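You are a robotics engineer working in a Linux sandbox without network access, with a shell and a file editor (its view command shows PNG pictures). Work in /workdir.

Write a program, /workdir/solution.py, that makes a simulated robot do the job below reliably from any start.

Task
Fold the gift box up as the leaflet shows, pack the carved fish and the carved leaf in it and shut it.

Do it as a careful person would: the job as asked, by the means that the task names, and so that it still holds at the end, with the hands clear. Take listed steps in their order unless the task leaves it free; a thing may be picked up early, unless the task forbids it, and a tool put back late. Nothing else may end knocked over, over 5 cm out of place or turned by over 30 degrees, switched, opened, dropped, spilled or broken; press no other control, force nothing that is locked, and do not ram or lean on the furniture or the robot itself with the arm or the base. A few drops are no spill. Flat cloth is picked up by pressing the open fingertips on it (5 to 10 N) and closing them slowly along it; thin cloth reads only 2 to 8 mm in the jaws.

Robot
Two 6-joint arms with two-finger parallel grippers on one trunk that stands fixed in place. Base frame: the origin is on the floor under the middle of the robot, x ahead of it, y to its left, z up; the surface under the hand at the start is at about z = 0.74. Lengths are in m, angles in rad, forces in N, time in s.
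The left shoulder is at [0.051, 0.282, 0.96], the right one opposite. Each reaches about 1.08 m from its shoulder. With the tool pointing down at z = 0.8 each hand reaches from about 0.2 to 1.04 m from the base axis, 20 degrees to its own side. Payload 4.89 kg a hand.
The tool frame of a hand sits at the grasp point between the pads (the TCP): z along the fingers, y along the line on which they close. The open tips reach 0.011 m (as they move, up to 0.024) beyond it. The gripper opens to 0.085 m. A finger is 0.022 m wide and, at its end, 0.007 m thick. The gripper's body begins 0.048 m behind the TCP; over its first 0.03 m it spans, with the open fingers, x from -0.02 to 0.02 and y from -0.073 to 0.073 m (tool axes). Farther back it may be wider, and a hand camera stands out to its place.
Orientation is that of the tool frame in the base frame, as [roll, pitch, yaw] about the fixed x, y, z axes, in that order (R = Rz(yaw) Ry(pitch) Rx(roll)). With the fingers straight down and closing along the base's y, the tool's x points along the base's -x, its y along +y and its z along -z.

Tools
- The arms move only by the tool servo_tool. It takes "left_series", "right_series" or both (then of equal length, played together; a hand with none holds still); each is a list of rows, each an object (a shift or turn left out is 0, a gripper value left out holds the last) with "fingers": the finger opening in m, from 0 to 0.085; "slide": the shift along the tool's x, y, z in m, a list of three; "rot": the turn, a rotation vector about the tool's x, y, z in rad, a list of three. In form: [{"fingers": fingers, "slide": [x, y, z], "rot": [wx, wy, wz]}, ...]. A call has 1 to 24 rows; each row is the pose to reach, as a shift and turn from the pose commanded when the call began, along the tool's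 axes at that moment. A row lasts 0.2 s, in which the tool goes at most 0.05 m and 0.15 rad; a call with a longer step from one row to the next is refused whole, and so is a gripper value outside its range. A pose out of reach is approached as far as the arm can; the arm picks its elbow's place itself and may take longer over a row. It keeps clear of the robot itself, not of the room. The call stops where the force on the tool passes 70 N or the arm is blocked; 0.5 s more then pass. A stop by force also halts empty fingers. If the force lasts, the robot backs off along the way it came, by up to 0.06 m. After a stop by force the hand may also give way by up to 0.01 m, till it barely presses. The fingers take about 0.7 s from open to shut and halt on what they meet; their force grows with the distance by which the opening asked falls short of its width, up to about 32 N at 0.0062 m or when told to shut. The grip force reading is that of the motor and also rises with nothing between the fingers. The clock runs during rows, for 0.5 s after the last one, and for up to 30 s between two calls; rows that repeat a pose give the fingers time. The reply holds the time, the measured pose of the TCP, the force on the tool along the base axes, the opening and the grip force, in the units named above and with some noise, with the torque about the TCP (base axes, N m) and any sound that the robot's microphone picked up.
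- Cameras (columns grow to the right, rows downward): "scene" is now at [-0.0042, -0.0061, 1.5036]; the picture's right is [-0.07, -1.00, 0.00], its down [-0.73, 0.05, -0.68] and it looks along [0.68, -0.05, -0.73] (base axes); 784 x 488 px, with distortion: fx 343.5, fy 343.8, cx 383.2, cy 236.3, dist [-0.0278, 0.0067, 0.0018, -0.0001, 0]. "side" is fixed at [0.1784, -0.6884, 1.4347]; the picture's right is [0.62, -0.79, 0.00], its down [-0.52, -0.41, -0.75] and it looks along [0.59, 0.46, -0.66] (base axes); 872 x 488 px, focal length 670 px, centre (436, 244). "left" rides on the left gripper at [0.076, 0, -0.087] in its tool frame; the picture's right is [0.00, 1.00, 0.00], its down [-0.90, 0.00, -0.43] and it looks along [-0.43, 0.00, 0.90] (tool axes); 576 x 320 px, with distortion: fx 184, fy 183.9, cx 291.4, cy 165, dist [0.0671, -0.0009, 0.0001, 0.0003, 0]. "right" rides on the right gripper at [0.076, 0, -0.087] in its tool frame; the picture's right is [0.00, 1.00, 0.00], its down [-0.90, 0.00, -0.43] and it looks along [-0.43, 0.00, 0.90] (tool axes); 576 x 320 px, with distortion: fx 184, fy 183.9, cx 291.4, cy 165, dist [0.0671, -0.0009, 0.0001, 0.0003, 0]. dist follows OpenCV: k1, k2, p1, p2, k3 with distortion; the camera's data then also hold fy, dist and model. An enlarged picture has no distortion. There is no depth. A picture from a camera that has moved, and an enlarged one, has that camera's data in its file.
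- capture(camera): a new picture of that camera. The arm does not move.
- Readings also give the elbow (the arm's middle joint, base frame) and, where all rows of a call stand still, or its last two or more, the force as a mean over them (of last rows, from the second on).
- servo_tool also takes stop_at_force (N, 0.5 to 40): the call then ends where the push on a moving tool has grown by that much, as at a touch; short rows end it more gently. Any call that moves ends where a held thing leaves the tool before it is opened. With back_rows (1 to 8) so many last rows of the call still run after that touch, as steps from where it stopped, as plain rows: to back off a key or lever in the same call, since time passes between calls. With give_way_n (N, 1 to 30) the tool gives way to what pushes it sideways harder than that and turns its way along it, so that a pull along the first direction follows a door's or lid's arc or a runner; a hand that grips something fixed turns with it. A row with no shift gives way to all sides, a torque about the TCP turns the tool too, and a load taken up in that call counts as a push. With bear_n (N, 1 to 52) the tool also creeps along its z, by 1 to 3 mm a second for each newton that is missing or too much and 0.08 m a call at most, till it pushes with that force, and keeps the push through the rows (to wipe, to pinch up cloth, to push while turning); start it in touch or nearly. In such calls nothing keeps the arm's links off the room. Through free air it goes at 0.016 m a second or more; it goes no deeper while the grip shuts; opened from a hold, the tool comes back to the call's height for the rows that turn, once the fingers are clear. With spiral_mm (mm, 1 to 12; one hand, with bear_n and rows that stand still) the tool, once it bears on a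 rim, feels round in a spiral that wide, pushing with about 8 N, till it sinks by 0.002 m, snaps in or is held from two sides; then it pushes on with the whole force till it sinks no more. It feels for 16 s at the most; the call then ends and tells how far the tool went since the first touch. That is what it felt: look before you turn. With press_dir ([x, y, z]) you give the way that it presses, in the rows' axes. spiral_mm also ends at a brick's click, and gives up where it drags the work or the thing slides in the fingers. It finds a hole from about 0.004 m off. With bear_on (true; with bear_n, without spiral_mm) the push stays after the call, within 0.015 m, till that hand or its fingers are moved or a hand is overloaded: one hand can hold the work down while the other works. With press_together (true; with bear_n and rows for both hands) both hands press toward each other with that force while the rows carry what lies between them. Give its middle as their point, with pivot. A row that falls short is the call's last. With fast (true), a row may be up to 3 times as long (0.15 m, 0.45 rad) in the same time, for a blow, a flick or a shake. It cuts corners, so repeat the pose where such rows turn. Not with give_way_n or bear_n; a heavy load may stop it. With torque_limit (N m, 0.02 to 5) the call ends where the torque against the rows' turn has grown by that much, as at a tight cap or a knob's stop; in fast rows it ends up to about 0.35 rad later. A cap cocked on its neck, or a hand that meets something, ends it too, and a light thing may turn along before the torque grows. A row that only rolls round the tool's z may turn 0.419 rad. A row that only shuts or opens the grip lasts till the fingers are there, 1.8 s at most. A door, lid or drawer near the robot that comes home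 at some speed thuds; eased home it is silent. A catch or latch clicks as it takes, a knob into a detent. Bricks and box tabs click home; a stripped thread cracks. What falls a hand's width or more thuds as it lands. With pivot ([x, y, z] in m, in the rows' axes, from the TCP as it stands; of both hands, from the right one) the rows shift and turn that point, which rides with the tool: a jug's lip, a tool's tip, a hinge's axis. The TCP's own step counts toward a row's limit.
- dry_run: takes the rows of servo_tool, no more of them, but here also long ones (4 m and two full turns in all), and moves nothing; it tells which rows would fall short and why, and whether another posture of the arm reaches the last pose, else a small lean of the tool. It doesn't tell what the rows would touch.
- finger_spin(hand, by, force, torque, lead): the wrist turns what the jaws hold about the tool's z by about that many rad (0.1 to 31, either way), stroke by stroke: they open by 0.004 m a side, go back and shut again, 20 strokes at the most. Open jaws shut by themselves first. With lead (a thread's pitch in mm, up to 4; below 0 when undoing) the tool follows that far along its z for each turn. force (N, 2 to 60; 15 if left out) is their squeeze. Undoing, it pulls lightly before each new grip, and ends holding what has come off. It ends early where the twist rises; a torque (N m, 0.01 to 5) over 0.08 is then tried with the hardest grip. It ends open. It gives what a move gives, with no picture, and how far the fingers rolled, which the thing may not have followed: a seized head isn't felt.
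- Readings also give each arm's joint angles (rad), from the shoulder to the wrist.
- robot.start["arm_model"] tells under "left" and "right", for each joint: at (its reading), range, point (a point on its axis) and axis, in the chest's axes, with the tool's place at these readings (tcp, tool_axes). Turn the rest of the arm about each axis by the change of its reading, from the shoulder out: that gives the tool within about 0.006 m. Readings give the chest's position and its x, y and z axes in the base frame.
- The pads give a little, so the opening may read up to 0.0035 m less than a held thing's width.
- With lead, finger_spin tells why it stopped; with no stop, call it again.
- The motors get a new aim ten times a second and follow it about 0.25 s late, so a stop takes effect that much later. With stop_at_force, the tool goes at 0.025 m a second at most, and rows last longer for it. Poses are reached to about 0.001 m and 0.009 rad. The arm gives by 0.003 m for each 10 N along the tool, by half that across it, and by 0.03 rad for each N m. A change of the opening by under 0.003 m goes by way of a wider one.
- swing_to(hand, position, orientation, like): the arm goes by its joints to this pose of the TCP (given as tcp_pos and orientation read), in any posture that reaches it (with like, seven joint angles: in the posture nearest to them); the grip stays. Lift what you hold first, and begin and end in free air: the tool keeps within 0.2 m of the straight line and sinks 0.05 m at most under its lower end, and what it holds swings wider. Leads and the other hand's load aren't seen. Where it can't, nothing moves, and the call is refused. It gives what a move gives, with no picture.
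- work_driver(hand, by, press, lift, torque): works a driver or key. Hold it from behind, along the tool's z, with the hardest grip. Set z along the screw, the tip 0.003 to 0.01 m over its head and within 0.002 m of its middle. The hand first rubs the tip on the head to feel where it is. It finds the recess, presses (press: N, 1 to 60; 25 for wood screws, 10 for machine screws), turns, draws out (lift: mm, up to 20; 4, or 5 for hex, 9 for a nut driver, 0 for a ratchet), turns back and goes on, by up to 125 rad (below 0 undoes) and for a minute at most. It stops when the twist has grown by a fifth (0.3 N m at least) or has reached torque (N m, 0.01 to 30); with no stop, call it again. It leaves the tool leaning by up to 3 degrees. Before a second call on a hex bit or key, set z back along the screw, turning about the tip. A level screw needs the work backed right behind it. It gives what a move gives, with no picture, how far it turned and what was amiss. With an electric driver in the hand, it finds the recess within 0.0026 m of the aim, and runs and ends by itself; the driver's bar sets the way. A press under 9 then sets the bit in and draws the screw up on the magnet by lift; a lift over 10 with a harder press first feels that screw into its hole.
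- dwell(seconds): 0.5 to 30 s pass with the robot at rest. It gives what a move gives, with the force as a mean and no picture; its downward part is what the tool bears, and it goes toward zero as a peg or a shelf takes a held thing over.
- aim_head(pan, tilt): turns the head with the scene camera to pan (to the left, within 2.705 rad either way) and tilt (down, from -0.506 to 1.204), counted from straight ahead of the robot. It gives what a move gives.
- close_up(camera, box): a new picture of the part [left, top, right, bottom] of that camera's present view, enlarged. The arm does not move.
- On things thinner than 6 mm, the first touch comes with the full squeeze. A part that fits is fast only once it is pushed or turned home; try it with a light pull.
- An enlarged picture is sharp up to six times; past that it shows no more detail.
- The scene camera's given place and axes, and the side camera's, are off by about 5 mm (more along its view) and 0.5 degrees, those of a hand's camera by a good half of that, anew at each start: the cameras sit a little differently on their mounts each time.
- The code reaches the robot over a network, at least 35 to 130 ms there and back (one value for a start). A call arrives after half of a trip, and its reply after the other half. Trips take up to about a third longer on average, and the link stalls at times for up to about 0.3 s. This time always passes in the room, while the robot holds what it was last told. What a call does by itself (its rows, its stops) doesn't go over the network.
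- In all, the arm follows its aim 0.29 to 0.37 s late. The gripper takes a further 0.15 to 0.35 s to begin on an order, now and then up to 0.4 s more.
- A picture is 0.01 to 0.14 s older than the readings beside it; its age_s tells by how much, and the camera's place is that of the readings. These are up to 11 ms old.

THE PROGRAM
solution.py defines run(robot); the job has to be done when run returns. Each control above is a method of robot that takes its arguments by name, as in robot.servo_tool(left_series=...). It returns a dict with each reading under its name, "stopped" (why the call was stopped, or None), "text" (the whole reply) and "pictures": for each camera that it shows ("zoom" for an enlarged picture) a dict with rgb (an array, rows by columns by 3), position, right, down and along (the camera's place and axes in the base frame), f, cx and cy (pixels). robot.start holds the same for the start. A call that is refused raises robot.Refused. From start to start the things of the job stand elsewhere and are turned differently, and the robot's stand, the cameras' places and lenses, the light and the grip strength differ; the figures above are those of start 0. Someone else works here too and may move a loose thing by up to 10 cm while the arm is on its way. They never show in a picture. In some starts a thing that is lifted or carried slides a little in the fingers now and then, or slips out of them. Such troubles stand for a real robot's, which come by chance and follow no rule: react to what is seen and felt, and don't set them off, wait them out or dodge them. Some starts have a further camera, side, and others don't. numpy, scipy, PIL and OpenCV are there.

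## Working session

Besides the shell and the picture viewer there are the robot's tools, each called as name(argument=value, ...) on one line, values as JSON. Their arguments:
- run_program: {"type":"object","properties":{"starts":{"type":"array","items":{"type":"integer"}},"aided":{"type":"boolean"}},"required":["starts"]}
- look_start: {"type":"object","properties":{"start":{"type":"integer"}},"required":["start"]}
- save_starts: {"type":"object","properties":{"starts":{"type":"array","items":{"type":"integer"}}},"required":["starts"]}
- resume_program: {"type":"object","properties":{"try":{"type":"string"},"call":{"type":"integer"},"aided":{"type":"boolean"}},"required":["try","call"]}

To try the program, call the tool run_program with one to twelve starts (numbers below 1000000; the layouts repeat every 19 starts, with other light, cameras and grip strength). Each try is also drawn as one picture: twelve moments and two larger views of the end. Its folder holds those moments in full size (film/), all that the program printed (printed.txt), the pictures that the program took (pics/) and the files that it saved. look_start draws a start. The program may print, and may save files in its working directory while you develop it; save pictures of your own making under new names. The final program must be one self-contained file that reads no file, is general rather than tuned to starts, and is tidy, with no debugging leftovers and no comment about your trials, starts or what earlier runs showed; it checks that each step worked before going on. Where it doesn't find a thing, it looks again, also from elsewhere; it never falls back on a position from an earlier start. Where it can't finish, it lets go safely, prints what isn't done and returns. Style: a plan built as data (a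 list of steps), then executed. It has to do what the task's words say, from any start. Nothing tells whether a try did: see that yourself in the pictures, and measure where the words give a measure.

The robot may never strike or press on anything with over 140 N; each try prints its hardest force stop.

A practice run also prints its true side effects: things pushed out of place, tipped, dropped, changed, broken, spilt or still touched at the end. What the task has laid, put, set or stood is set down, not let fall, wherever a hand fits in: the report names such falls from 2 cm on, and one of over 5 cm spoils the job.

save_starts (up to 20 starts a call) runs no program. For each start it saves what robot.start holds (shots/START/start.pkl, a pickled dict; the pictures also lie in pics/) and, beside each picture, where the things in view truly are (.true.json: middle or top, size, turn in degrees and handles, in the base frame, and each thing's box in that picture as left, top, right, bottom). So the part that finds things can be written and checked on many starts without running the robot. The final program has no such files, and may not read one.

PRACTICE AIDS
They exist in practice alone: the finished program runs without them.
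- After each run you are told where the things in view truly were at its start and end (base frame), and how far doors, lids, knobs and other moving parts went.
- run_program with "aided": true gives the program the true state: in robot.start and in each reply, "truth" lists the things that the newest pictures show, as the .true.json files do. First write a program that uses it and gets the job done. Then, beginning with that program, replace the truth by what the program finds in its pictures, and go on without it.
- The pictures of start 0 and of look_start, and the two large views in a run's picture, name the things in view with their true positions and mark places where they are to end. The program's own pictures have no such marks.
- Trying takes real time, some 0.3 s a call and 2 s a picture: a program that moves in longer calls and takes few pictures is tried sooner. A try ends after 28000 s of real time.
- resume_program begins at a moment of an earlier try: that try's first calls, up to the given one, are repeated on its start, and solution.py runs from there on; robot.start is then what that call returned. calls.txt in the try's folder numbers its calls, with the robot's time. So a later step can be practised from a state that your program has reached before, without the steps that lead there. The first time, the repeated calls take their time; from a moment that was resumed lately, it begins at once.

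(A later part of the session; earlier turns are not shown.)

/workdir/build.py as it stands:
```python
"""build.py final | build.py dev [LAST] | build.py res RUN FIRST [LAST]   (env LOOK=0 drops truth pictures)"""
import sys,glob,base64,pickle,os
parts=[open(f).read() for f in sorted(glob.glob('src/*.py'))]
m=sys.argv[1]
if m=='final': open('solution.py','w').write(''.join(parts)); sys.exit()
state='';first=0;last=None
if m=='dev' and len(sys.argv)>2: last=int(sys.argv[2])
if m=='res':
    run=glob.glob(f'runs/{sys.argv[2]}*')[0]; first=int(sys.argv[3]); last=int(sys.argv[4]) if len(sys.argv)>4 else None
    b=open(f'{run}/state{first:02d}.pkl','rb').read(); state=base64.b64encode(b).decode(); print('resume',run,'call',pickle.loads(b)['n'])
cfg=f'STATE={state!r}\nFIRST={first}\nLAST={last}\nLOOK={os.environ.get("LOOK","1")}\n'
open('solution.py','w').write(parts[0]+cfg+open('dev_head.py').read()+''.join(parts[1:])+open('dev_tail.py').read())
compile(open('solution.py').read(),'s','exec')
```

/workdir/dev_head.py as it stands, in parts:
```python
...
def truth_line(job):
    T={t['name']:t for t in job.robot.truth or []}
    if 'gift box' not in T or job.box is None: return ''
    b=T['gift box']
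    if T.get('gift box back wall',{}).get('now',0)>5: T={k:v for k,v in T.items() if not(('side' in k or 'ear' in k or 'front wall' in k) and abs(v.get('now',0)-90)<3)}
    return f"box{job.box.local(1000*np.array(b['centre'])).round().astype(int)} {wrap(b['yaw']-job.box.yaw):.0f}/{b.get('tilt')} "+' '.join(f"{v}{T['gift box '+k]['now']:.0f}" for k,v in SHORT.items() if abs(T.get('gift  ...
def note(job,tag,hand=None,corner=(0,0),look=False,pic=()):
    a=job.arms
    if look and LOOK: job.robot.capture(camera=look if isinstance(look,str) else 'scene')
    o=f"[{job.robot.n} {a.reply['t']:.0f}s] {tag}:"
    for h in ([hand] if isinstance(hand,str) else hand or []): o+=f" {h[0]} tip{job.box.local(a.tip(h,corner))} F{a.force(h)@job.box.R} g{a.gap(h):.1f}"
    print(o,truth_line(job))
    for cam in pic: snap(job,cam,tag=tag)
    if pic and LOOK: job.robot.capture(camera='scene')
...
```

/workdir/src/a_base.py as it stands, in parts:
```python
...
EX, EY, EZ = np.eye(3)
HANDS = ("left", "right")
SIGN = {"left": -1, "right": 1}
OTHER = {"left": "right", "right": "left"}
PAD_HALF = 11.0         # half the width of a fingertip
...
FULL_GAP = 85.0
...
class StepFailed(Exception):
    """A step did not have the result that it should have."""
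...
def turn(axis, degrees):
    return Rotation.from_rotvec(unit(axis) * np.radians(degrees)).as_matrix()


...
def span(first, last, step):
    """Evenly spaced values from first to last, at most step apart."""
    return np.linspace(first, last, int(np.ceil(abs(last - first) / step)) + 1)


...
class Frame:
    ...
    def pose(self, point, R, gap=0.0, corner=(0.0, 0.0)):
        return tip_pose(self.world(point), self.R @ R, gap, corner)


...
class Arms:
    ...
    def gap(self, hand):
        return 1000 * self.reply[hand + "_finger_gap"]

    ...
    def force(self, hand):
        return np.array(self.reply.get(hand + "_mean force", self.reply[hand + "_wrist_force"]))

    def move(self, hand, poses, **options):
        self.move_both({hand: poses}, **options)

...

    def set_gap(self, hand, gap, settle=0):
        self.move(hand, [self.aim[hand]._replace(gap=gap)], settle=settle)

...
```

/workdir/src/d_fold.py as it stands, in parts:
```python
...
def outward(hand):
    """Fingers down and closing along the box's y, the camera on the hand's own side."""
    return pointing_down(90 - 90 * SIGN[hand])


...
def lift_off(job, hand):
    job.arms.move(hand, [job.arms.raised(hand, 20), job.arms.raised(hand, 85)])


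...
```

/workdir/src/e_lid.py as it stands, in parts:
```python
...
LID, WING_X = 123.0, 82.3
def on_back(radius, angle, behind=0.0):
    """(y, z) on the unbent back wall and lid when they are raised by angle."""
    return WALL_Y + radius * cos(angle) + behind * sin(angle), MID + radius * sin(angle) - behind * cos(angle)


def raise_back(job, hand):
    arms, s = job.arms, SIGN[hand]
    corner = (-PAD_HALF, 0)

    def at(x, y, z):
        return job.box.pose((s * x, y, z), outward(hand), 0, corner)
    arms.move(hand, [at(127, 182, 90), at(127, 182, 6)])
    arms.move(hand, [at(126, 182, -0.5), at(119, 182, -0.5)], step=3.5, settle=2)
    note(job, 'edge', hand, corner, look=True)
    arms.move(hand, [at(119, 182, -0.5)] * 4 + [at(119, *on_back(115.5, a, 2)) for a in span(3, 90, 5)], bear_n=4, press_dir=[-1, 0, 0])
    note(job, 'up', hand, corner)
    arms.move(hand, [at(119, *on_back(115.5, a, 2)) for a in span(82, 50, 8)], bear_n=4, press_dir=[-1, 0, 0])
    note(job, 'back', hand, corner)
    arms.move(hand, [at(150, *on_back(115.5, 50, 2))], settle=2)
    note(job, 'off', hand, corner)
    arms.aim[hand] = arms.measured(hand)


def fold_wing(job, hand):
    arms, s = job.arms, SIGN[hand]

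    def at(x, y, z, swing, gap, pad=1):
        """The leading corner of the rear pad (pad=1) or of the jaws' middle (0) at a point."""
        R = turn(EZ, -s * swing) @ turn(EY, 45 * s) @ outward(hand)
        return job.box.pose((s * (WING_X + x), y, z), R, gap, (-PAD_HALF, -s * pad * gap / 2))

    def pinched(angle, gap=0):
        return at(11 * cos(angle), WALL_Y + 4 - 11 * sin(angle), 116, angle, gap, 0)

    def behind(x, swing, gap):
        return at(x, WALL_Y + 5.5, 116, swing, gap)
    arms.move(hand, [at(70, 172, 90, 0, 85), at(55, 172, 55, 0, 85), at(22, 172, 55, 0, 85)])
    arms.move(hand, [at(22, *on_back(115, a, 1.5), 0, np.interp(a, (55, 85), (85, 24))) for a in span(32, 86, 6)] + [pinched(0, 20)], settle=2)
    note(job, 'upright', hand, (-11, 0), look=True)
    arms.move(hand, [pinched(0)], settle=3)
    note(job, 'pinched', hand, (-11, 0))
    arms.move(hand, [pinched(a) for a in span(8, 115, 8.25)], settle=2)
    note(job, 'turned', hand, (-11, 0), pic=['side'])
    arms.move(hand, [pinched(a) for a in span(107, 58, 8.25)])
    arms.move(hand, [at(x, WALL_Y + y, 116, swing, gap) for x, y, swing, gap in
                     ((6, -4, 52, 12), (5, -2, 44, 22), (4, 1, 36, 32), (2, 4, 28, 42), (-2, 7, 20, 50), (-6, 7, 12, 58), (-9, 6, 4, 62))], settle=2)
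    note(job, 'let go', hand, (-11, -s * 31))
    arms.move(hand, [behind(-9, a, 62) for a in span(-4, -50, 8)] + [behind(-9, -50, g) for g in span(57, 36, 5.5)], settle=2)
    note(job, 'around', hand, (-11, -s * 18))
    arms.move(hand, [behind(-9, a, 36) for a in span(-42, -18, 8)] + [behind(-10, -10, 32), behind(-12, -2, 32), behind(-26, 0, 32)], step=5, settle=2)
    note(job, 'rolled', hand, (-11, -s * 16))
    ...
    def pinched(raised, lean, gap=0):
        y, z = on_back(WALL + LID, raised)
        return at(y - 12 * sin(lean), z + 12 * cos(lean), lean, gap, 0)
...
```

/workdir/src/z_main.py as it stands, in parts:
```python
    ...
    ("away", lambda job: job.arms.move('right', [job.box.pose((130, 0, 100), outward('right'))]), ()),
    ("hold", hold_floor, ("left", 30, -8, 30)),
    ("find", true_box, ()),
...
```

```bash
cd /workdir && ./L | grep -v -E "lift|away|hold d"
```

```text
15:13:39
runs/022_start18
resync left
[88 192s] hold: l tip[-29.7  -9.1   2. ] F[-3.  -8.2 34.6] g0.4 box[0 1 1] 0/0 LS89 RS89 LFE90 LBE92 RBE93 FW89 WT85 IW94
[89 193s] hold: l tip[-29.7  -9.1   2. ] F[-0.7 -3.1 33.7] g0.4 box[0 1 1] 0/0 LS89 RS89 LFE90 LBE92 RBE93 FW89 WT85 IW94
[89 193s] == 26 find done (8): box[0 0 1] 0/0 LS89 RS89 LFE90 LBE92 RBE93 FW89 WT85 IW94
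[92 198s] edge: r tip[118.6 181.6  -0.2] F[ 0.2 -0.1  0.2] g0.0 box[0 0 1] 0/0 LS89 RS89 LFE90 LBE92 RBE93 FW89 WT85 IW94
[93 204s] up: r tip[100.1  68.3 116.3] F[-0.8  0.1  0.8] g0.0 box[-1  0  1] 0/0 LS89 RS89 LFE90 LBE92 RBE93 FW89 WT85 IW94
[94 206s] back: r tip[ 94.3 142.2  88.4] F[ 0.2  0.3 -0.7] g0.0 box[-1  0  1] 0/0 LS89 RS89 LFE90 LBE92 RBE93 FW89 WT85 IW94
[95 207s] off: r tip[125.3 142.5  87.7] F[ 0.4 -0.1  0.1] g0.0 box[-1  0  1] 0/0 LS89 RS89 LFE90 LBE92 RBE93 FW89 WT85 IW94
[95 207s] == 27 back done (29): box[-1  0  1] 0/0 LS89 RS89 LFE90 LBE92 RBE93 FW89 WT85 IW94
[98 213s] upright: r tip[ 94.   69.7 115.9] F[-0.3  0.3 -0.1] g20.2 box[0 0 1] 0/0 LS89 RS89 LFE90 LBE92 RBE93 FW89 WT85 IW94
[99 215s] pinched: r tip[ 93.9  70.1 116.7] F[-0.   0.1  0. ] g0.0 box[0 0 1] 0/0 LS89 RS89 LFE90 LBE92 RBE93 FW89 WT85 IW94
[100 219s] turned: r tip[ 77.4  59.7 116.7] F[ 0.1  0.3 -0.1] g0.0 box[0 0 1] 0/0 LS89 RS89 LFE90 LBE92 RBE92 FW89 WT85 IW94
[105 224s] let go: r tip[ 73.2  72.4 117.1] F[-0.1 -0.5 -0.5] g62.6 box[0 0 1] 0/0 LS89 RS89 LFE90 LBE92 RBE92 FW89 WT85 IW94
[106 227s] around: r tip[ 73.   72.1 115.9] F[-0.1 -0.1  0.2] g36.2 box[0 0 1] 0/0 LS89 RS89 LFE90 LBE92 RBE92 FW89 WT85 IW94
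[107 230s] rolled: r tip[ 56.   71.  116.5] F[-0.2  0.3  0.3] g31.6 box[0 0 1] 0/0 LS89 RS89 LFE90 LBE92 RBE92 FW89 WT85 IW94
[108 232s] flat: r tip[ 56.8  64.2 116.5] F[-0.1  0.1  0.2] g0.0 box[0 0 1] 0/0 LS89 RS89 LFE90 LBE92 RBE92 FW89 WT85 IW94
[110 236s] == 28 right wing done (71): box[0 0 1] 0/0 LS89 RS89 LFE90 LBE92 RBE92 FW89 WT85 IW94
[110 236s] end: box[0 0 1] 0/0 LS89 RS89 LFE90 LBE92 RBE92 FW89 WT85 IW94
```

```bash
cd /workdir && python3 - <<'E'
s=open('src/a_base.py').read()
s=s.replace('''    def set_gap(''','''    def press(self, hand, direction, newtons, reach=12.0):
        """Creep along direction until the hand pushes that hard; give the way that it went."""
        gone = 0.0
        for _ in range(12):
            lacking = newtons + self.force(hand) @ direction
            if abs(lacking) < 0.15 * newtons:
                return gone
            step = min(lacking / 2.8, 3.0)
            gone += step
            if gone > reach:
                break
            self.move(hand, [self.aim[hand]._replace(p=self.aim[hand].p + step * direction)], settle=2)
        raise StepFailed(f"the {hand} hand did not feel what it should press on")

    def set_gap(''')
open('src/a_base.py','w').write(s)
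s=open('src/e_lid.py').read()
i=s.index("    note(job, 'edge'"); j=s.index("def fold_wing")
s=s[:i]+'''    x = 119
    for first, last in ((1, 5), (8, 14), (18, 35), (40, 60), (66, 90), (82, 48)):
        x -= arms.press(hand, -s * job.box.R[:, 0], 6, 8)
        note(job, 'edge', hand, corner, look=first==1)
        arms.move(hand, [at(x, *on_back(115.5, a, 2)) for a in span(first, last, 5 if first>8 else 2)], settle=2)
        note(job, f'{last}', hand, corner)
    arms.move(hand, [at(150, *on_back(115.5, 48, 2))], settle=2)


'''+s[j:]
s=s.replace("    note(job, 'pinched', hand, (-11, 0))\n","    note(job, 'pinched', hand, (-11, 0))\n    assert arms.gap(hand) > 0.8\n")
open('src/e_lid.py','w').write(s)
s=open('dev_head.py').read()
s=s.replace("    if T.get('gift box back wall',{}).get('now',0)>5: T={k:v for k,v in T.items() if not(('side' in k or 'ear' in k or 'front wall' in k) and abs(v.get('now',0)-90)<3)}","    if T.get('gift box inner wall',{'now':95}).get('now',0)>85: T={k:v for k,v in T.items() if not(('side' in k or 'ear' in k or 'front wall' in k or 'top' in k or 'inner' in k) and abs(v.get('now',0)-90)<(3 if 'side' in k else 6))}")
open('dev_head.py','w').write(s)
E
python3 build.py res 022 27 29
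```

```text
resume runs/022_start18 call 89
```

resume_program(try="runs/022_start18", call=89, aided=true)

```text
start 18: the program ran to its end; ended at 225 s after 25 calls; force stops 0; side effects: gift box is still touched; picture: runs/023_start18/film.png
truly, at the start (base frame, m): gift box middle [0.725, 0.017, 0.741], turned -83.0 degrees; carved fish middle [0.627, 0.278, 0.758], turned -104.0 degrees; gift box inside top [0.726, 0.018, 0.743], turned -83.0 degrees; carved leaf middle [0.709, 0.258, 0.758], turned -104.0 degrees; order board middle [0.668, 0.267, 0.744], turned -104.0 degrees; duster middle [0.686, 0.499, 0.758], its own corners [[0.747, 0.561, 0.741], [0.788, 0.443, 0.753], [0.56, 0.438, 0.741], [0.644, 0.606, 0.741]], 34% lying open; gift box left side middle [0.711, 0.126, 0.741], turned to 0.0 degrees (shut 90.0, open 0.0); gift box right front ear middle [0.647, -0.102, 0.741], turned to -0.0 degrees (shut 90.0, open 0.0); orange t-shirt middle [0.891, 0.477, 0.783], its own corners (two of the hem, then the upper outer ends) [[0.9, 0.383, 0.744], [0.874, 0.487, 0.742], [1.019, 0.397, 0.752], [0.825, 0.412, 0.741]], the middle of its top edge [0.924, 0.587, 0.744], 12% lying open; gift box left front ear middle [0.62, 0.114, 0.741], turned to -0.0 degrees (shut 90.0, open 0.0); gift box inner wall middle [0.585, 0.0, 0.741], turned to 0.0 degrees (shut 90.0, open 0.0); gift box wall top middle [0.61, 0.003, 0.741], turned to -0.0 degrees (shut 90.0, open 0.0); gift box left back ear middle [0.799, 0.136, 0.741], turned to 0.0 degrees (shut 90.0, open 0.0); gift box front wall middle [0.636, 0.006, 0.741], turned to -0.0 degrees (shut 90.0, open 0.0); gift box right side middle [0.738, -0.091, 0.741], turned to 0.0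 degrees (shut 90.0, open 0.0); gift box left lid wing middle [0.887, 0.137, 0.741], turned to 0.0 degrees (shut 90.0, open 0.0)
truly, at the end (base frame, m): gift box middle [0.626, -0.067, 0.741], turned -88.0 degrees; carved fish middle [0.627, 0.278, 0.758], turned -104.0 degrees; gift box inside top [0.628, -0.067, 0.743], turned -88.0 degrees; gift box left side middle [0.624, 0.02, 0.764], turned to 88.9 degrees (shut 90.0, open 0.0); gift box inner wall middle [0.566, -0.069, 0.765], turned to 94.2 degrees (shut 90.0, open 0.0); gift box left front ear middle [0.561, -0.011, 0.765], turned to 89.6 degrees (shut 90.0, open 0.0); gift box wall top middle [0.563, -0.069, 0.787], turned to 84.8 degrees (shut 90.0, open 0.0); gift box front wall middle [0.559, -0.069, 0.764], turned to 89.4 degrees (shut 90.0, open 0.0); gift box left back ear middle [0.687, -0.004, 0.764], turned to 92.2 degrees (shut 90.0, open 0.0); gift box right lid wing middle [0.805, -0.161, 0.742], turned to 0.5 degrees (shut 90.0, open 0.0); gift box back wall middle [0.715, -0.065, 0.742], turned to 0.8 degrees (shut 90.0, open 0.0); gift box right back ear middle [0.69, -0.127, 0.764], turned to 92.5 degrees (shut 90.0, open 0.0); gift box right side middle [0.629, -0.154, 0.764], turned to 88.9 degrees (shut 90.0, open 0.0); gift box lid middle [0.799, -0.062, 0.742], turned to -1.0 degrees (shut 90.0, open 0.0); gift box lid flap middle [0.879, -0.06, 0.742], turned to 0.1 degrees (shut 90.0, open 0.0); gift box left lid wing middle [0.799, 0.036, 0.742], turned to 0.1 degrees (shut 90.0, open 0.0)
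truly, parts that move: gift box left side turns from 90 (shut) to 0 (open) degrees: 0 at the start, 0 to 89 on the way, 88.9 at the end; gift box right front ear turns from 90 (shut) to 0 (open) degrees: -0 at the start, -0 to -0 on the way, -0 at the end; gift box left front ear turns from 90 (shut) to 0 (open) degrees: -0 at the start, -0 to 89.6 on the way, 89.6 at the end; gift box inner wall turns from 90 (shut) to 0 (open) degrees: 0 at the start, 0 to 94.3 on the way, 94.2 at the end; gift box wall top turns from 90 (shut) to 0 (open) degrees: -0 at the start, -0 to 84.8 on the way, 84.8 at the end; gift box left back ear turns from 90 (shut) to 0 (open) degrees: 0 at the start, 0 to 92.3 on the way, 92.2 at the end; gift box front wall turns from 90 (shut) to 0 (open) degrees: -0 at the start, -0 to 89.4 on the way, 89.4 at the end; gift box right side turns from 90 (shut) to 0 (open) degrees: 0 at the start, 0 to 89 on the way, 88.9 at the end
```

```bash
cd /workdir && ./L | grep -v -E "lift|away|hold d"
```

```text
15:16:08
runs/023_start18
[96 204s] edge: r tip[117.2 182.1  -0.2] F[ 5.3 -1.   3.4] g0.0 box[0 0 1] 0/0 
[97 206s] 5: r tip[116.8 181.7   8.5] F[ 3.9  2.2 -0.3] g0.0 box[-1  0  1] 0/0 BW3 LID1 RW1
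[99 208s] edge: r tip[115.9 181.7   8.4] F[5.7 3.  0. ] g0.0 box[-1  0  1] 1/0 BW3 LID1 RW1
[100 210s] 14: r tip[115.2 178.9  25.5] F[ 4.1  0.9 -1.1] g0.0 box[-1  0  1] 1/0 BW9 LID5 RW4
[106 218s] edge: r tip[112.  179.2  25.9] F[ 6.2  2.2 -0.4] g0.0 box[-2  1  1] 2/0 BW8 LID6 RW4
[107 220s] 35: r tip[109.7 162.1  65.6] F[-0.  -0.2  0.1] g0.0 box[-2  1  1] 2/0 
FAILED back StepFailed('the right hand did not feel what it should press on') x -= arms.press(hand, -s * job.box.R[:, 0], 6, 8)
[110 224s] failed: l tip[-21.3  -9.7   7.6] F[-3.1 -1.5 33.6] g0.0 r tip[114.4 161.8  66. ] F[-0.  -0.1 -0.2] g0.0 box[-2  1  1] 2/0 
```

```bash
cd /workdir && python3 - <<'E'
s=open('src/e_lid.py').read()
i=s.index("def raise_back"); j=s.index("    def pinched(angle, gap=0):")
s=s[:i]+'''def astride_front(job, hand, z, gap, tilt=0.0):
    """The jaws astride the front wall, the box tilted by that much about its front edge."""
    s, tip = SIGN[hand], turn(EX, tilt)
    point = (0, -68, tilt / 13) + tip @ (s * 40, 68 - 63.1, z)
    return job.box.pose(point, tip @ turn(EY, 35 * s) @ outward(hand), gap)


def grip_front(job, hand):
    arms = job.arms
    arms.move(hand, [astride_front(job, hand, z, 40) for z in (85, 60, 25)])
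    arms.set_gap(hand, 0, settle=3)
    note(job, 'gripped', hand)
    if not 6 < arms.gap(hand) < 12.5:
        raise StepFailed("the front wall is not in the jaws")


def let_go(job, hand):
    job.arms.set_gap(hand, 40, settle=2)
    lift_off(job, hand)


def at_wing(job, hand, x, y, z, gap, swing=0.0, pad=1, lean=45.0):
    """The leading corner of the rear pad (pad=1) or of the jaws' middle (0), x outside a wing's crease."""
    s = SIGN[hand]
    R = turn(EZ, -s * swing) @ turn(EY, lean * s) @ outward(hand)
    return job.box.pose((s * (WING_X + x), y, z), R, gap, (-PAD_HALF, -s * pad * gap / 2))


def raise_back(job, hand):
    arms, holder = job.arms, OTHER[hand]
    c = (-11, -SIGN[hand] * 42.5)
    arms.move(hand, [at_wing(job, hand, 52, 190, z, FULL_GAP, lean=30) for z in (100, 50)])
    arms.move(holder, [astride_front(job, holder, 25, 0, tilt) for tilt in (4, 9, 13)])
    note(job, 'tilted', HANDS, look=True)
    arms.move(hand, [at_wing(job, hand, x, 190, z, FULL_GAP, lean=30) for x, z in ((42, 22), (22, 15))], step=10)
    arms.move(holder, [astride_front(job, holder, 25, 0, tilt) for tilt in (9, 4, 0)], settle=2)
    note(job, 'down', HANDS, c)
    arms.move(hand, [at_wing(job, hand, 22, 175, 50, FULL_GAP)], settle=2)
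    note(job, 'half', HANDS, c)


def reach_wing(job, hand):
    job.arms.move(hand, [at_wing(job, hand, x, 175, z, FULL_GAP) for x, z in ((70, 100), (55, 52), (22, 50))])


def fold_wing(job, hand):
    arms, s = job.arms, SIGN[hand]

    def at(x, y, z, swing, gap, pad=1):
        return at_wing(job, hand, x, y, z, gap, swing, pad)

'''+s[j:]
s=s.replace("    arms.move(hand, [at(70, 172, 90, 0, 85), at(55, 172, 55, 0, 85), at(22, 172, 55, 0, 85)])\n","")
open('src/e_lid.py','w').write(s)
s=open('src/z_main.py').read()
i=s.index('''    ("hold", hold_floor, ("left", 30, -8, 30)),''')
s=s[:i]+'''    ("away", lambda job: job.arms.move('left', [job.box.pose((-130, 100, 110), turn(EY, -30) @ outward('left'))]), ()),
    ("grip", grip_front, ("right",)),
    ("back", raise_back, ("left",)),
    ("left wing", fold_wing, ("left",)),
    ("away", lambda job: job.arms.move('left', [job.box.pose((-150, 0, 100), turn(EY, -35) @ outward('left'), 40)]), ()),
    ("grip", grip_front, ("left",)),
    ("let go", let_go, ("right",)),
    ("away", lambda job: job.arms.move('right', [job.box.pose((165, 0, 100), turn(EY, 35) @ outward('right'))]), ()),
    ("reach", reach_wing, ("right",)),
    ("right wing", fold_wing, ("right",)),
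    ("flap", fold_flap, ("right",)),
]
'''
open('src/z_main.py','w').write(s)
E
python3 build.py res 021 25 29
```

```text
resume runs/021_start18 call 86
```

resume_program(try="runs/021_start18", call=86, aided=true)

```text
start 18: the program ran to its end; ended at 229 s after 25 calls; force stops 0; side effects: gift box front is still touched; gift box inner is still touched; picture: runs/024_start18/film.png
truly, at the start (base frame, m): gift box middle [0.725, 0.017, 0.741], turned -83.0 degrees; carved fish middle [0.627, 0.278, 0.758], turned -104.0 degrees; gift box inside top [0.726, 0.018, 0.743], turned -83.0 degrees; carved leaf middle [0.709, 0.258, 0.758], turned -104.0 degrees; order board middle [0.668, 0.267, 0.744], turned -104.0 degrees; duster middle [0.686, 0.499, 0.758], its own corners [[0.747, 0.561, 0.741], [0.788, 0.443, 0.753], [0.56, 0.438, 0.741], [0.644, 0.606, 0.741]], 34% lying open; gift box left side middle [0.711, 0.126, 0.741], turned to 0.0 degrees (shut 90.0, open 0.0); gift box right front ear middle [0.647, -0.102, 0.741], turned to -0.0 degrees (shut 90.0, open 0.0); orange t-shirt middle [0.891, 0.477, 0.783], its own corners (two of the hem, then the upper outer ends) [[0.9, 0.383, 0.744], [0.874, 0.487, 0.742], [1.019, 0.397, 0.752], [0.825, 0.412, 0.741]], the middle of its top edge [0.924, 0.587, 0.744], 12% lying open; gift box left front ear middle [0.62, 0.114, 0.741], turned to -0.0 degrees (shut 90.0, open 0.0); gift box inner wall middle [0.585, 0.0, 0.741], turned to 0.0 degrees (shut 90.0, open 0.0); gift box wall top middle [0.61, 0.003, 0.741], turned to -0.0 degrees (shut 90.0, open 0.0); gift box left back ear middle [0.799, 0.136, 0.741], turned to 0.0 degrees (shut 90.0, open 0.0); gift box front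 wall middle [0.636, 0.006, 0.741], turned to -0.0 degrees (shut 90.0, open 0.0); gift box right side middle [0.738, -0.091, 0.741], turned to 0.0 degrees (shut 90.0, open 0.0); gift box left lid wing middle [0.887, 0.137, 0.741], turned to 0.0 degrees (shut 90.0, open 0.0)
truly, at the end (base frame, m): gift box middle [0.624, -0.068, 0.743], turned -90.0 degrees; carved fish middle [0.627, 0.278, 0.758], turned -104.0 degrees; gift box inside top [0.625, -0.068, 0.745], turned -90.0 degrees; carved leaf middle [0.709, 0.258, 0.758], turned -104.0 degrees; gift box right front ear middle [0.56, -0.127, 0.766], turned to 89.6 degrees (shut 90.0, open 0.0); gift box wall top middle [0.56, -0.069, 0.789], turned to 85.7 degrees (shut 90.0, open 0.0); gift box inner wall middle [0.563, -0.069, 0.767], turned to 94.9 degrees (shut 90.0, open 0.0); gift box front wall middle [0.557, -0.069, 0.767], turned to 89.5 degrees (shut 90.0, open 0.0); gift box left lid wing middle [0.788, 0.025, 0.794], turned to 46.9 degrees (shut 90.0, open 0.0); gift box right side middle [0.624, -0.156, 0.765], turned to 89.0 degrees (shut 90.0, open 0.0); gift box left front ear middle [0.56, -0.01, 0.768], turned to 89.6 degrees (shut 90.0, open 0.0); gift box left back ear middle [0.686, -0.007, 0.767], turned to 92.2 degrees (shut 90.0, open 0.0); gift box right back ear middle [0.686, -0.13, 0.765], turned to 92.5 degrees (shut 90.0, open 0.0); gift box left side middle [0.623, 0.018, 0.768], turned to 89.0 degrees (shut 90.0, open 0.0); gift box lid middle [0.79, -0.068, 0.78], turned to -2.3 degrees (shut 90.0, open 0.0); gift box back wall middle [0.711, -0.068, 0.751], turned to 22.3 degrees (shut 90.0, open 0.0)
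truly, parts that move: gift box left side turns from 90 (shut) to 0 (open) degrees: 0 at the start, 0 to 89 on the way, 89 at the end; gift box right front ear turns from 90 (shut) to 0 (open) degrees: -0 at the start, -0 to 89.6 on the way, 89.6 at the end; gift box left front ear turns from 90 (shut) to 0 (open) degrees: -0 at the start, -0 to 90 on the way, 89.6 at the end; gift box inner wall turns from 90 (shut) to 0 (open) degrees: 0 at the start, 0 to 95 on the way, 94.9 at the end; gift box wall top turns from 90 (shut) to 0 (open) degrees: -0 at the start, -0 to 85.7 on the way, 85.7 at the end; gift box left back ear turns from 90 (shut) to 0 (open) degrees: 0 at the start, 0 to 92.3 on the way, 92.2 at the end; gift box front wall turns from 90 (shut) to 0 (open) degrees: -0 at the start, -0 to 90.5 on the way, 89.5 at the end; gift box right side turns from 90 (shut) to 0 (open) degrees: 0 at the start, 0 to 89 on the way, 89 at the end
```

```bash
cd /workdir && ./L | grep -v -E "lift|away|hold d"
```

```text
15:19:42
runs/024_start18
resync left
[89 194s] gripped: r tip[ 39.4 -63.9  22.7] F[-0.   0.2  0.1] g9.7 box[-1  0  2] 0/0 
[89 194s] == 26 grip done (8): box[-1  0  2] 0/0 
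[92 197s] tilted: l tip[-144.1  146.5   44.4] F[ 0.1 -0.3 -0.2] g84.8 r tip[ 39.5 -69.2  25.4] F[-0.5  0.3  0.2] g9.7 box[ 0 -3 19] 0/13 BW-1
[94 201s] down: l tip[-104.1  189.2   15.1] F[-0.6  0.4 -1.1] g84.8 r tip[  30.5 -105.5   31.2] F[ 0.6 -0.1  0.3] g9.7 box[0 1 5] -1/1 BW9 LID6 LW2
[95 202s] half: l tip[-103.6  174.4   50.4] F[-0.5  0.3 -0.9] g84.8 r tip[  29.9 -105.7   31.2] F[ 0.6 -0.7  1. ] g9.7 box[-1  1  6] 0/2 BW19 LID10 LW5
[95 202s] == 27 back done (29): box[-1  1  6] 0/2 BW19 LID10 LW5
[97 205s] upright: l tip[-92.7  69.  116.3] F[-0.4  1.1  0.4] g20.2 box[-1  0  5] 0/1 BW78 LID8 LW2
[98 208s] pinched: l tip[-92.9  69.6 116.3] F[-0.2  1.2 -0.2] g3.1 box[-1 -1  4] 0/1 BW84 LID6
[99 212s] turned: l tip[-78.4  60.2 116.6] F[-2.2  2.   0.1] g3.1 box[0 0 4] 0/1 BW86 LID4 LW115
[104 217s] let go: l tip[-74.7  72.  117.4] F[-3.1  0.9  0.4] g62.9 box[2 1 4] -1/1 BW73 LID4 LW98
[105 220s] around: l tip[-74.6  72.1 117.8] F[-4.7  1.   0.8] g36.7 box[3 2 4] -2/2 BW75 LID5 LW88
[106 223s] rolled: l tip[-55.8  71.  116.6] F[-0.1  0.1  0.1] g32.5 box[0 0 4] 0/1 BW40 LW61
[107 225s] flat: l tip[-56.   64.3 116.4] F[-0.   0.2  0.1] g0.2 box[0 0 4] 0/1 BW40 LW61
[109 229s] == 28 left wing done (98): box[-1  0  3] 0/1 BW22 LID-2 LW47
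[109 229s] end: box[-1  0  3] 0/1 BW22 LID-2 LW47
```

```bash
cd /workdir && ls && cat build.py && cat L
```

```text
L
build.py
dev_head.py
dev_tail.py
devlib.py
e1.py
e2.py
geo0.py
mont.py
pics
r1.py
rect.py
runs
shots
solution.py
src
start0
tr.py
"""build.py final | build.py dev [LAST] | build.py res RUN FIRST [LAST]   (env LOOK=0 drops truth pictures)"""
import sys,glob,base64,pickle,os
parts=[open(f).read() for f in sorted(glob.glob('src/*.py'))]
m=sys.argv[1]
if m=='final': open('solution.py','w').write(''.join(parts)); sys.exit()
state='';first=0;last=None
if m=='dev' and len(sys.argv)>2: last=int(sys.argv[2])
if m=='res':
    run=glob.glob(f'runs/{sys.argv[2]}*')[0]; first=int(sys.argv[3]); last=int(sys.argv[4]) if len(sys.argv)>4 else None
    b=open(f'{run}/state{first:02d}.pkl','rb').read(); state=base64.b64encode(b).decode(); print('resume',run,'call',pickle.loads(b)['n'])
cfg=f'STATE={state!r}\nFIRST={first}\nLAST={last}\nLOOK={os.environ.get("LOOK","1")}\n'
open('solution.py','w').write(parts[0]+cfg+open('dev_head.py').read()+''.join(parts[1:])+open('dev_tail.py').read())
compile(open('solution.py').read(),'s','exec')
#!/bin/bash
cd /workdir; d=$(ls -d runs/* | tail -1); date +%T; echo $d; cat $d/log.txt; f=$(ls $d/s[0-9]*.png 2>/dev/null); [ -n "$f" ] && python3 mont.py pics/a.png ${1:-2} ${2:-700} $f
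```

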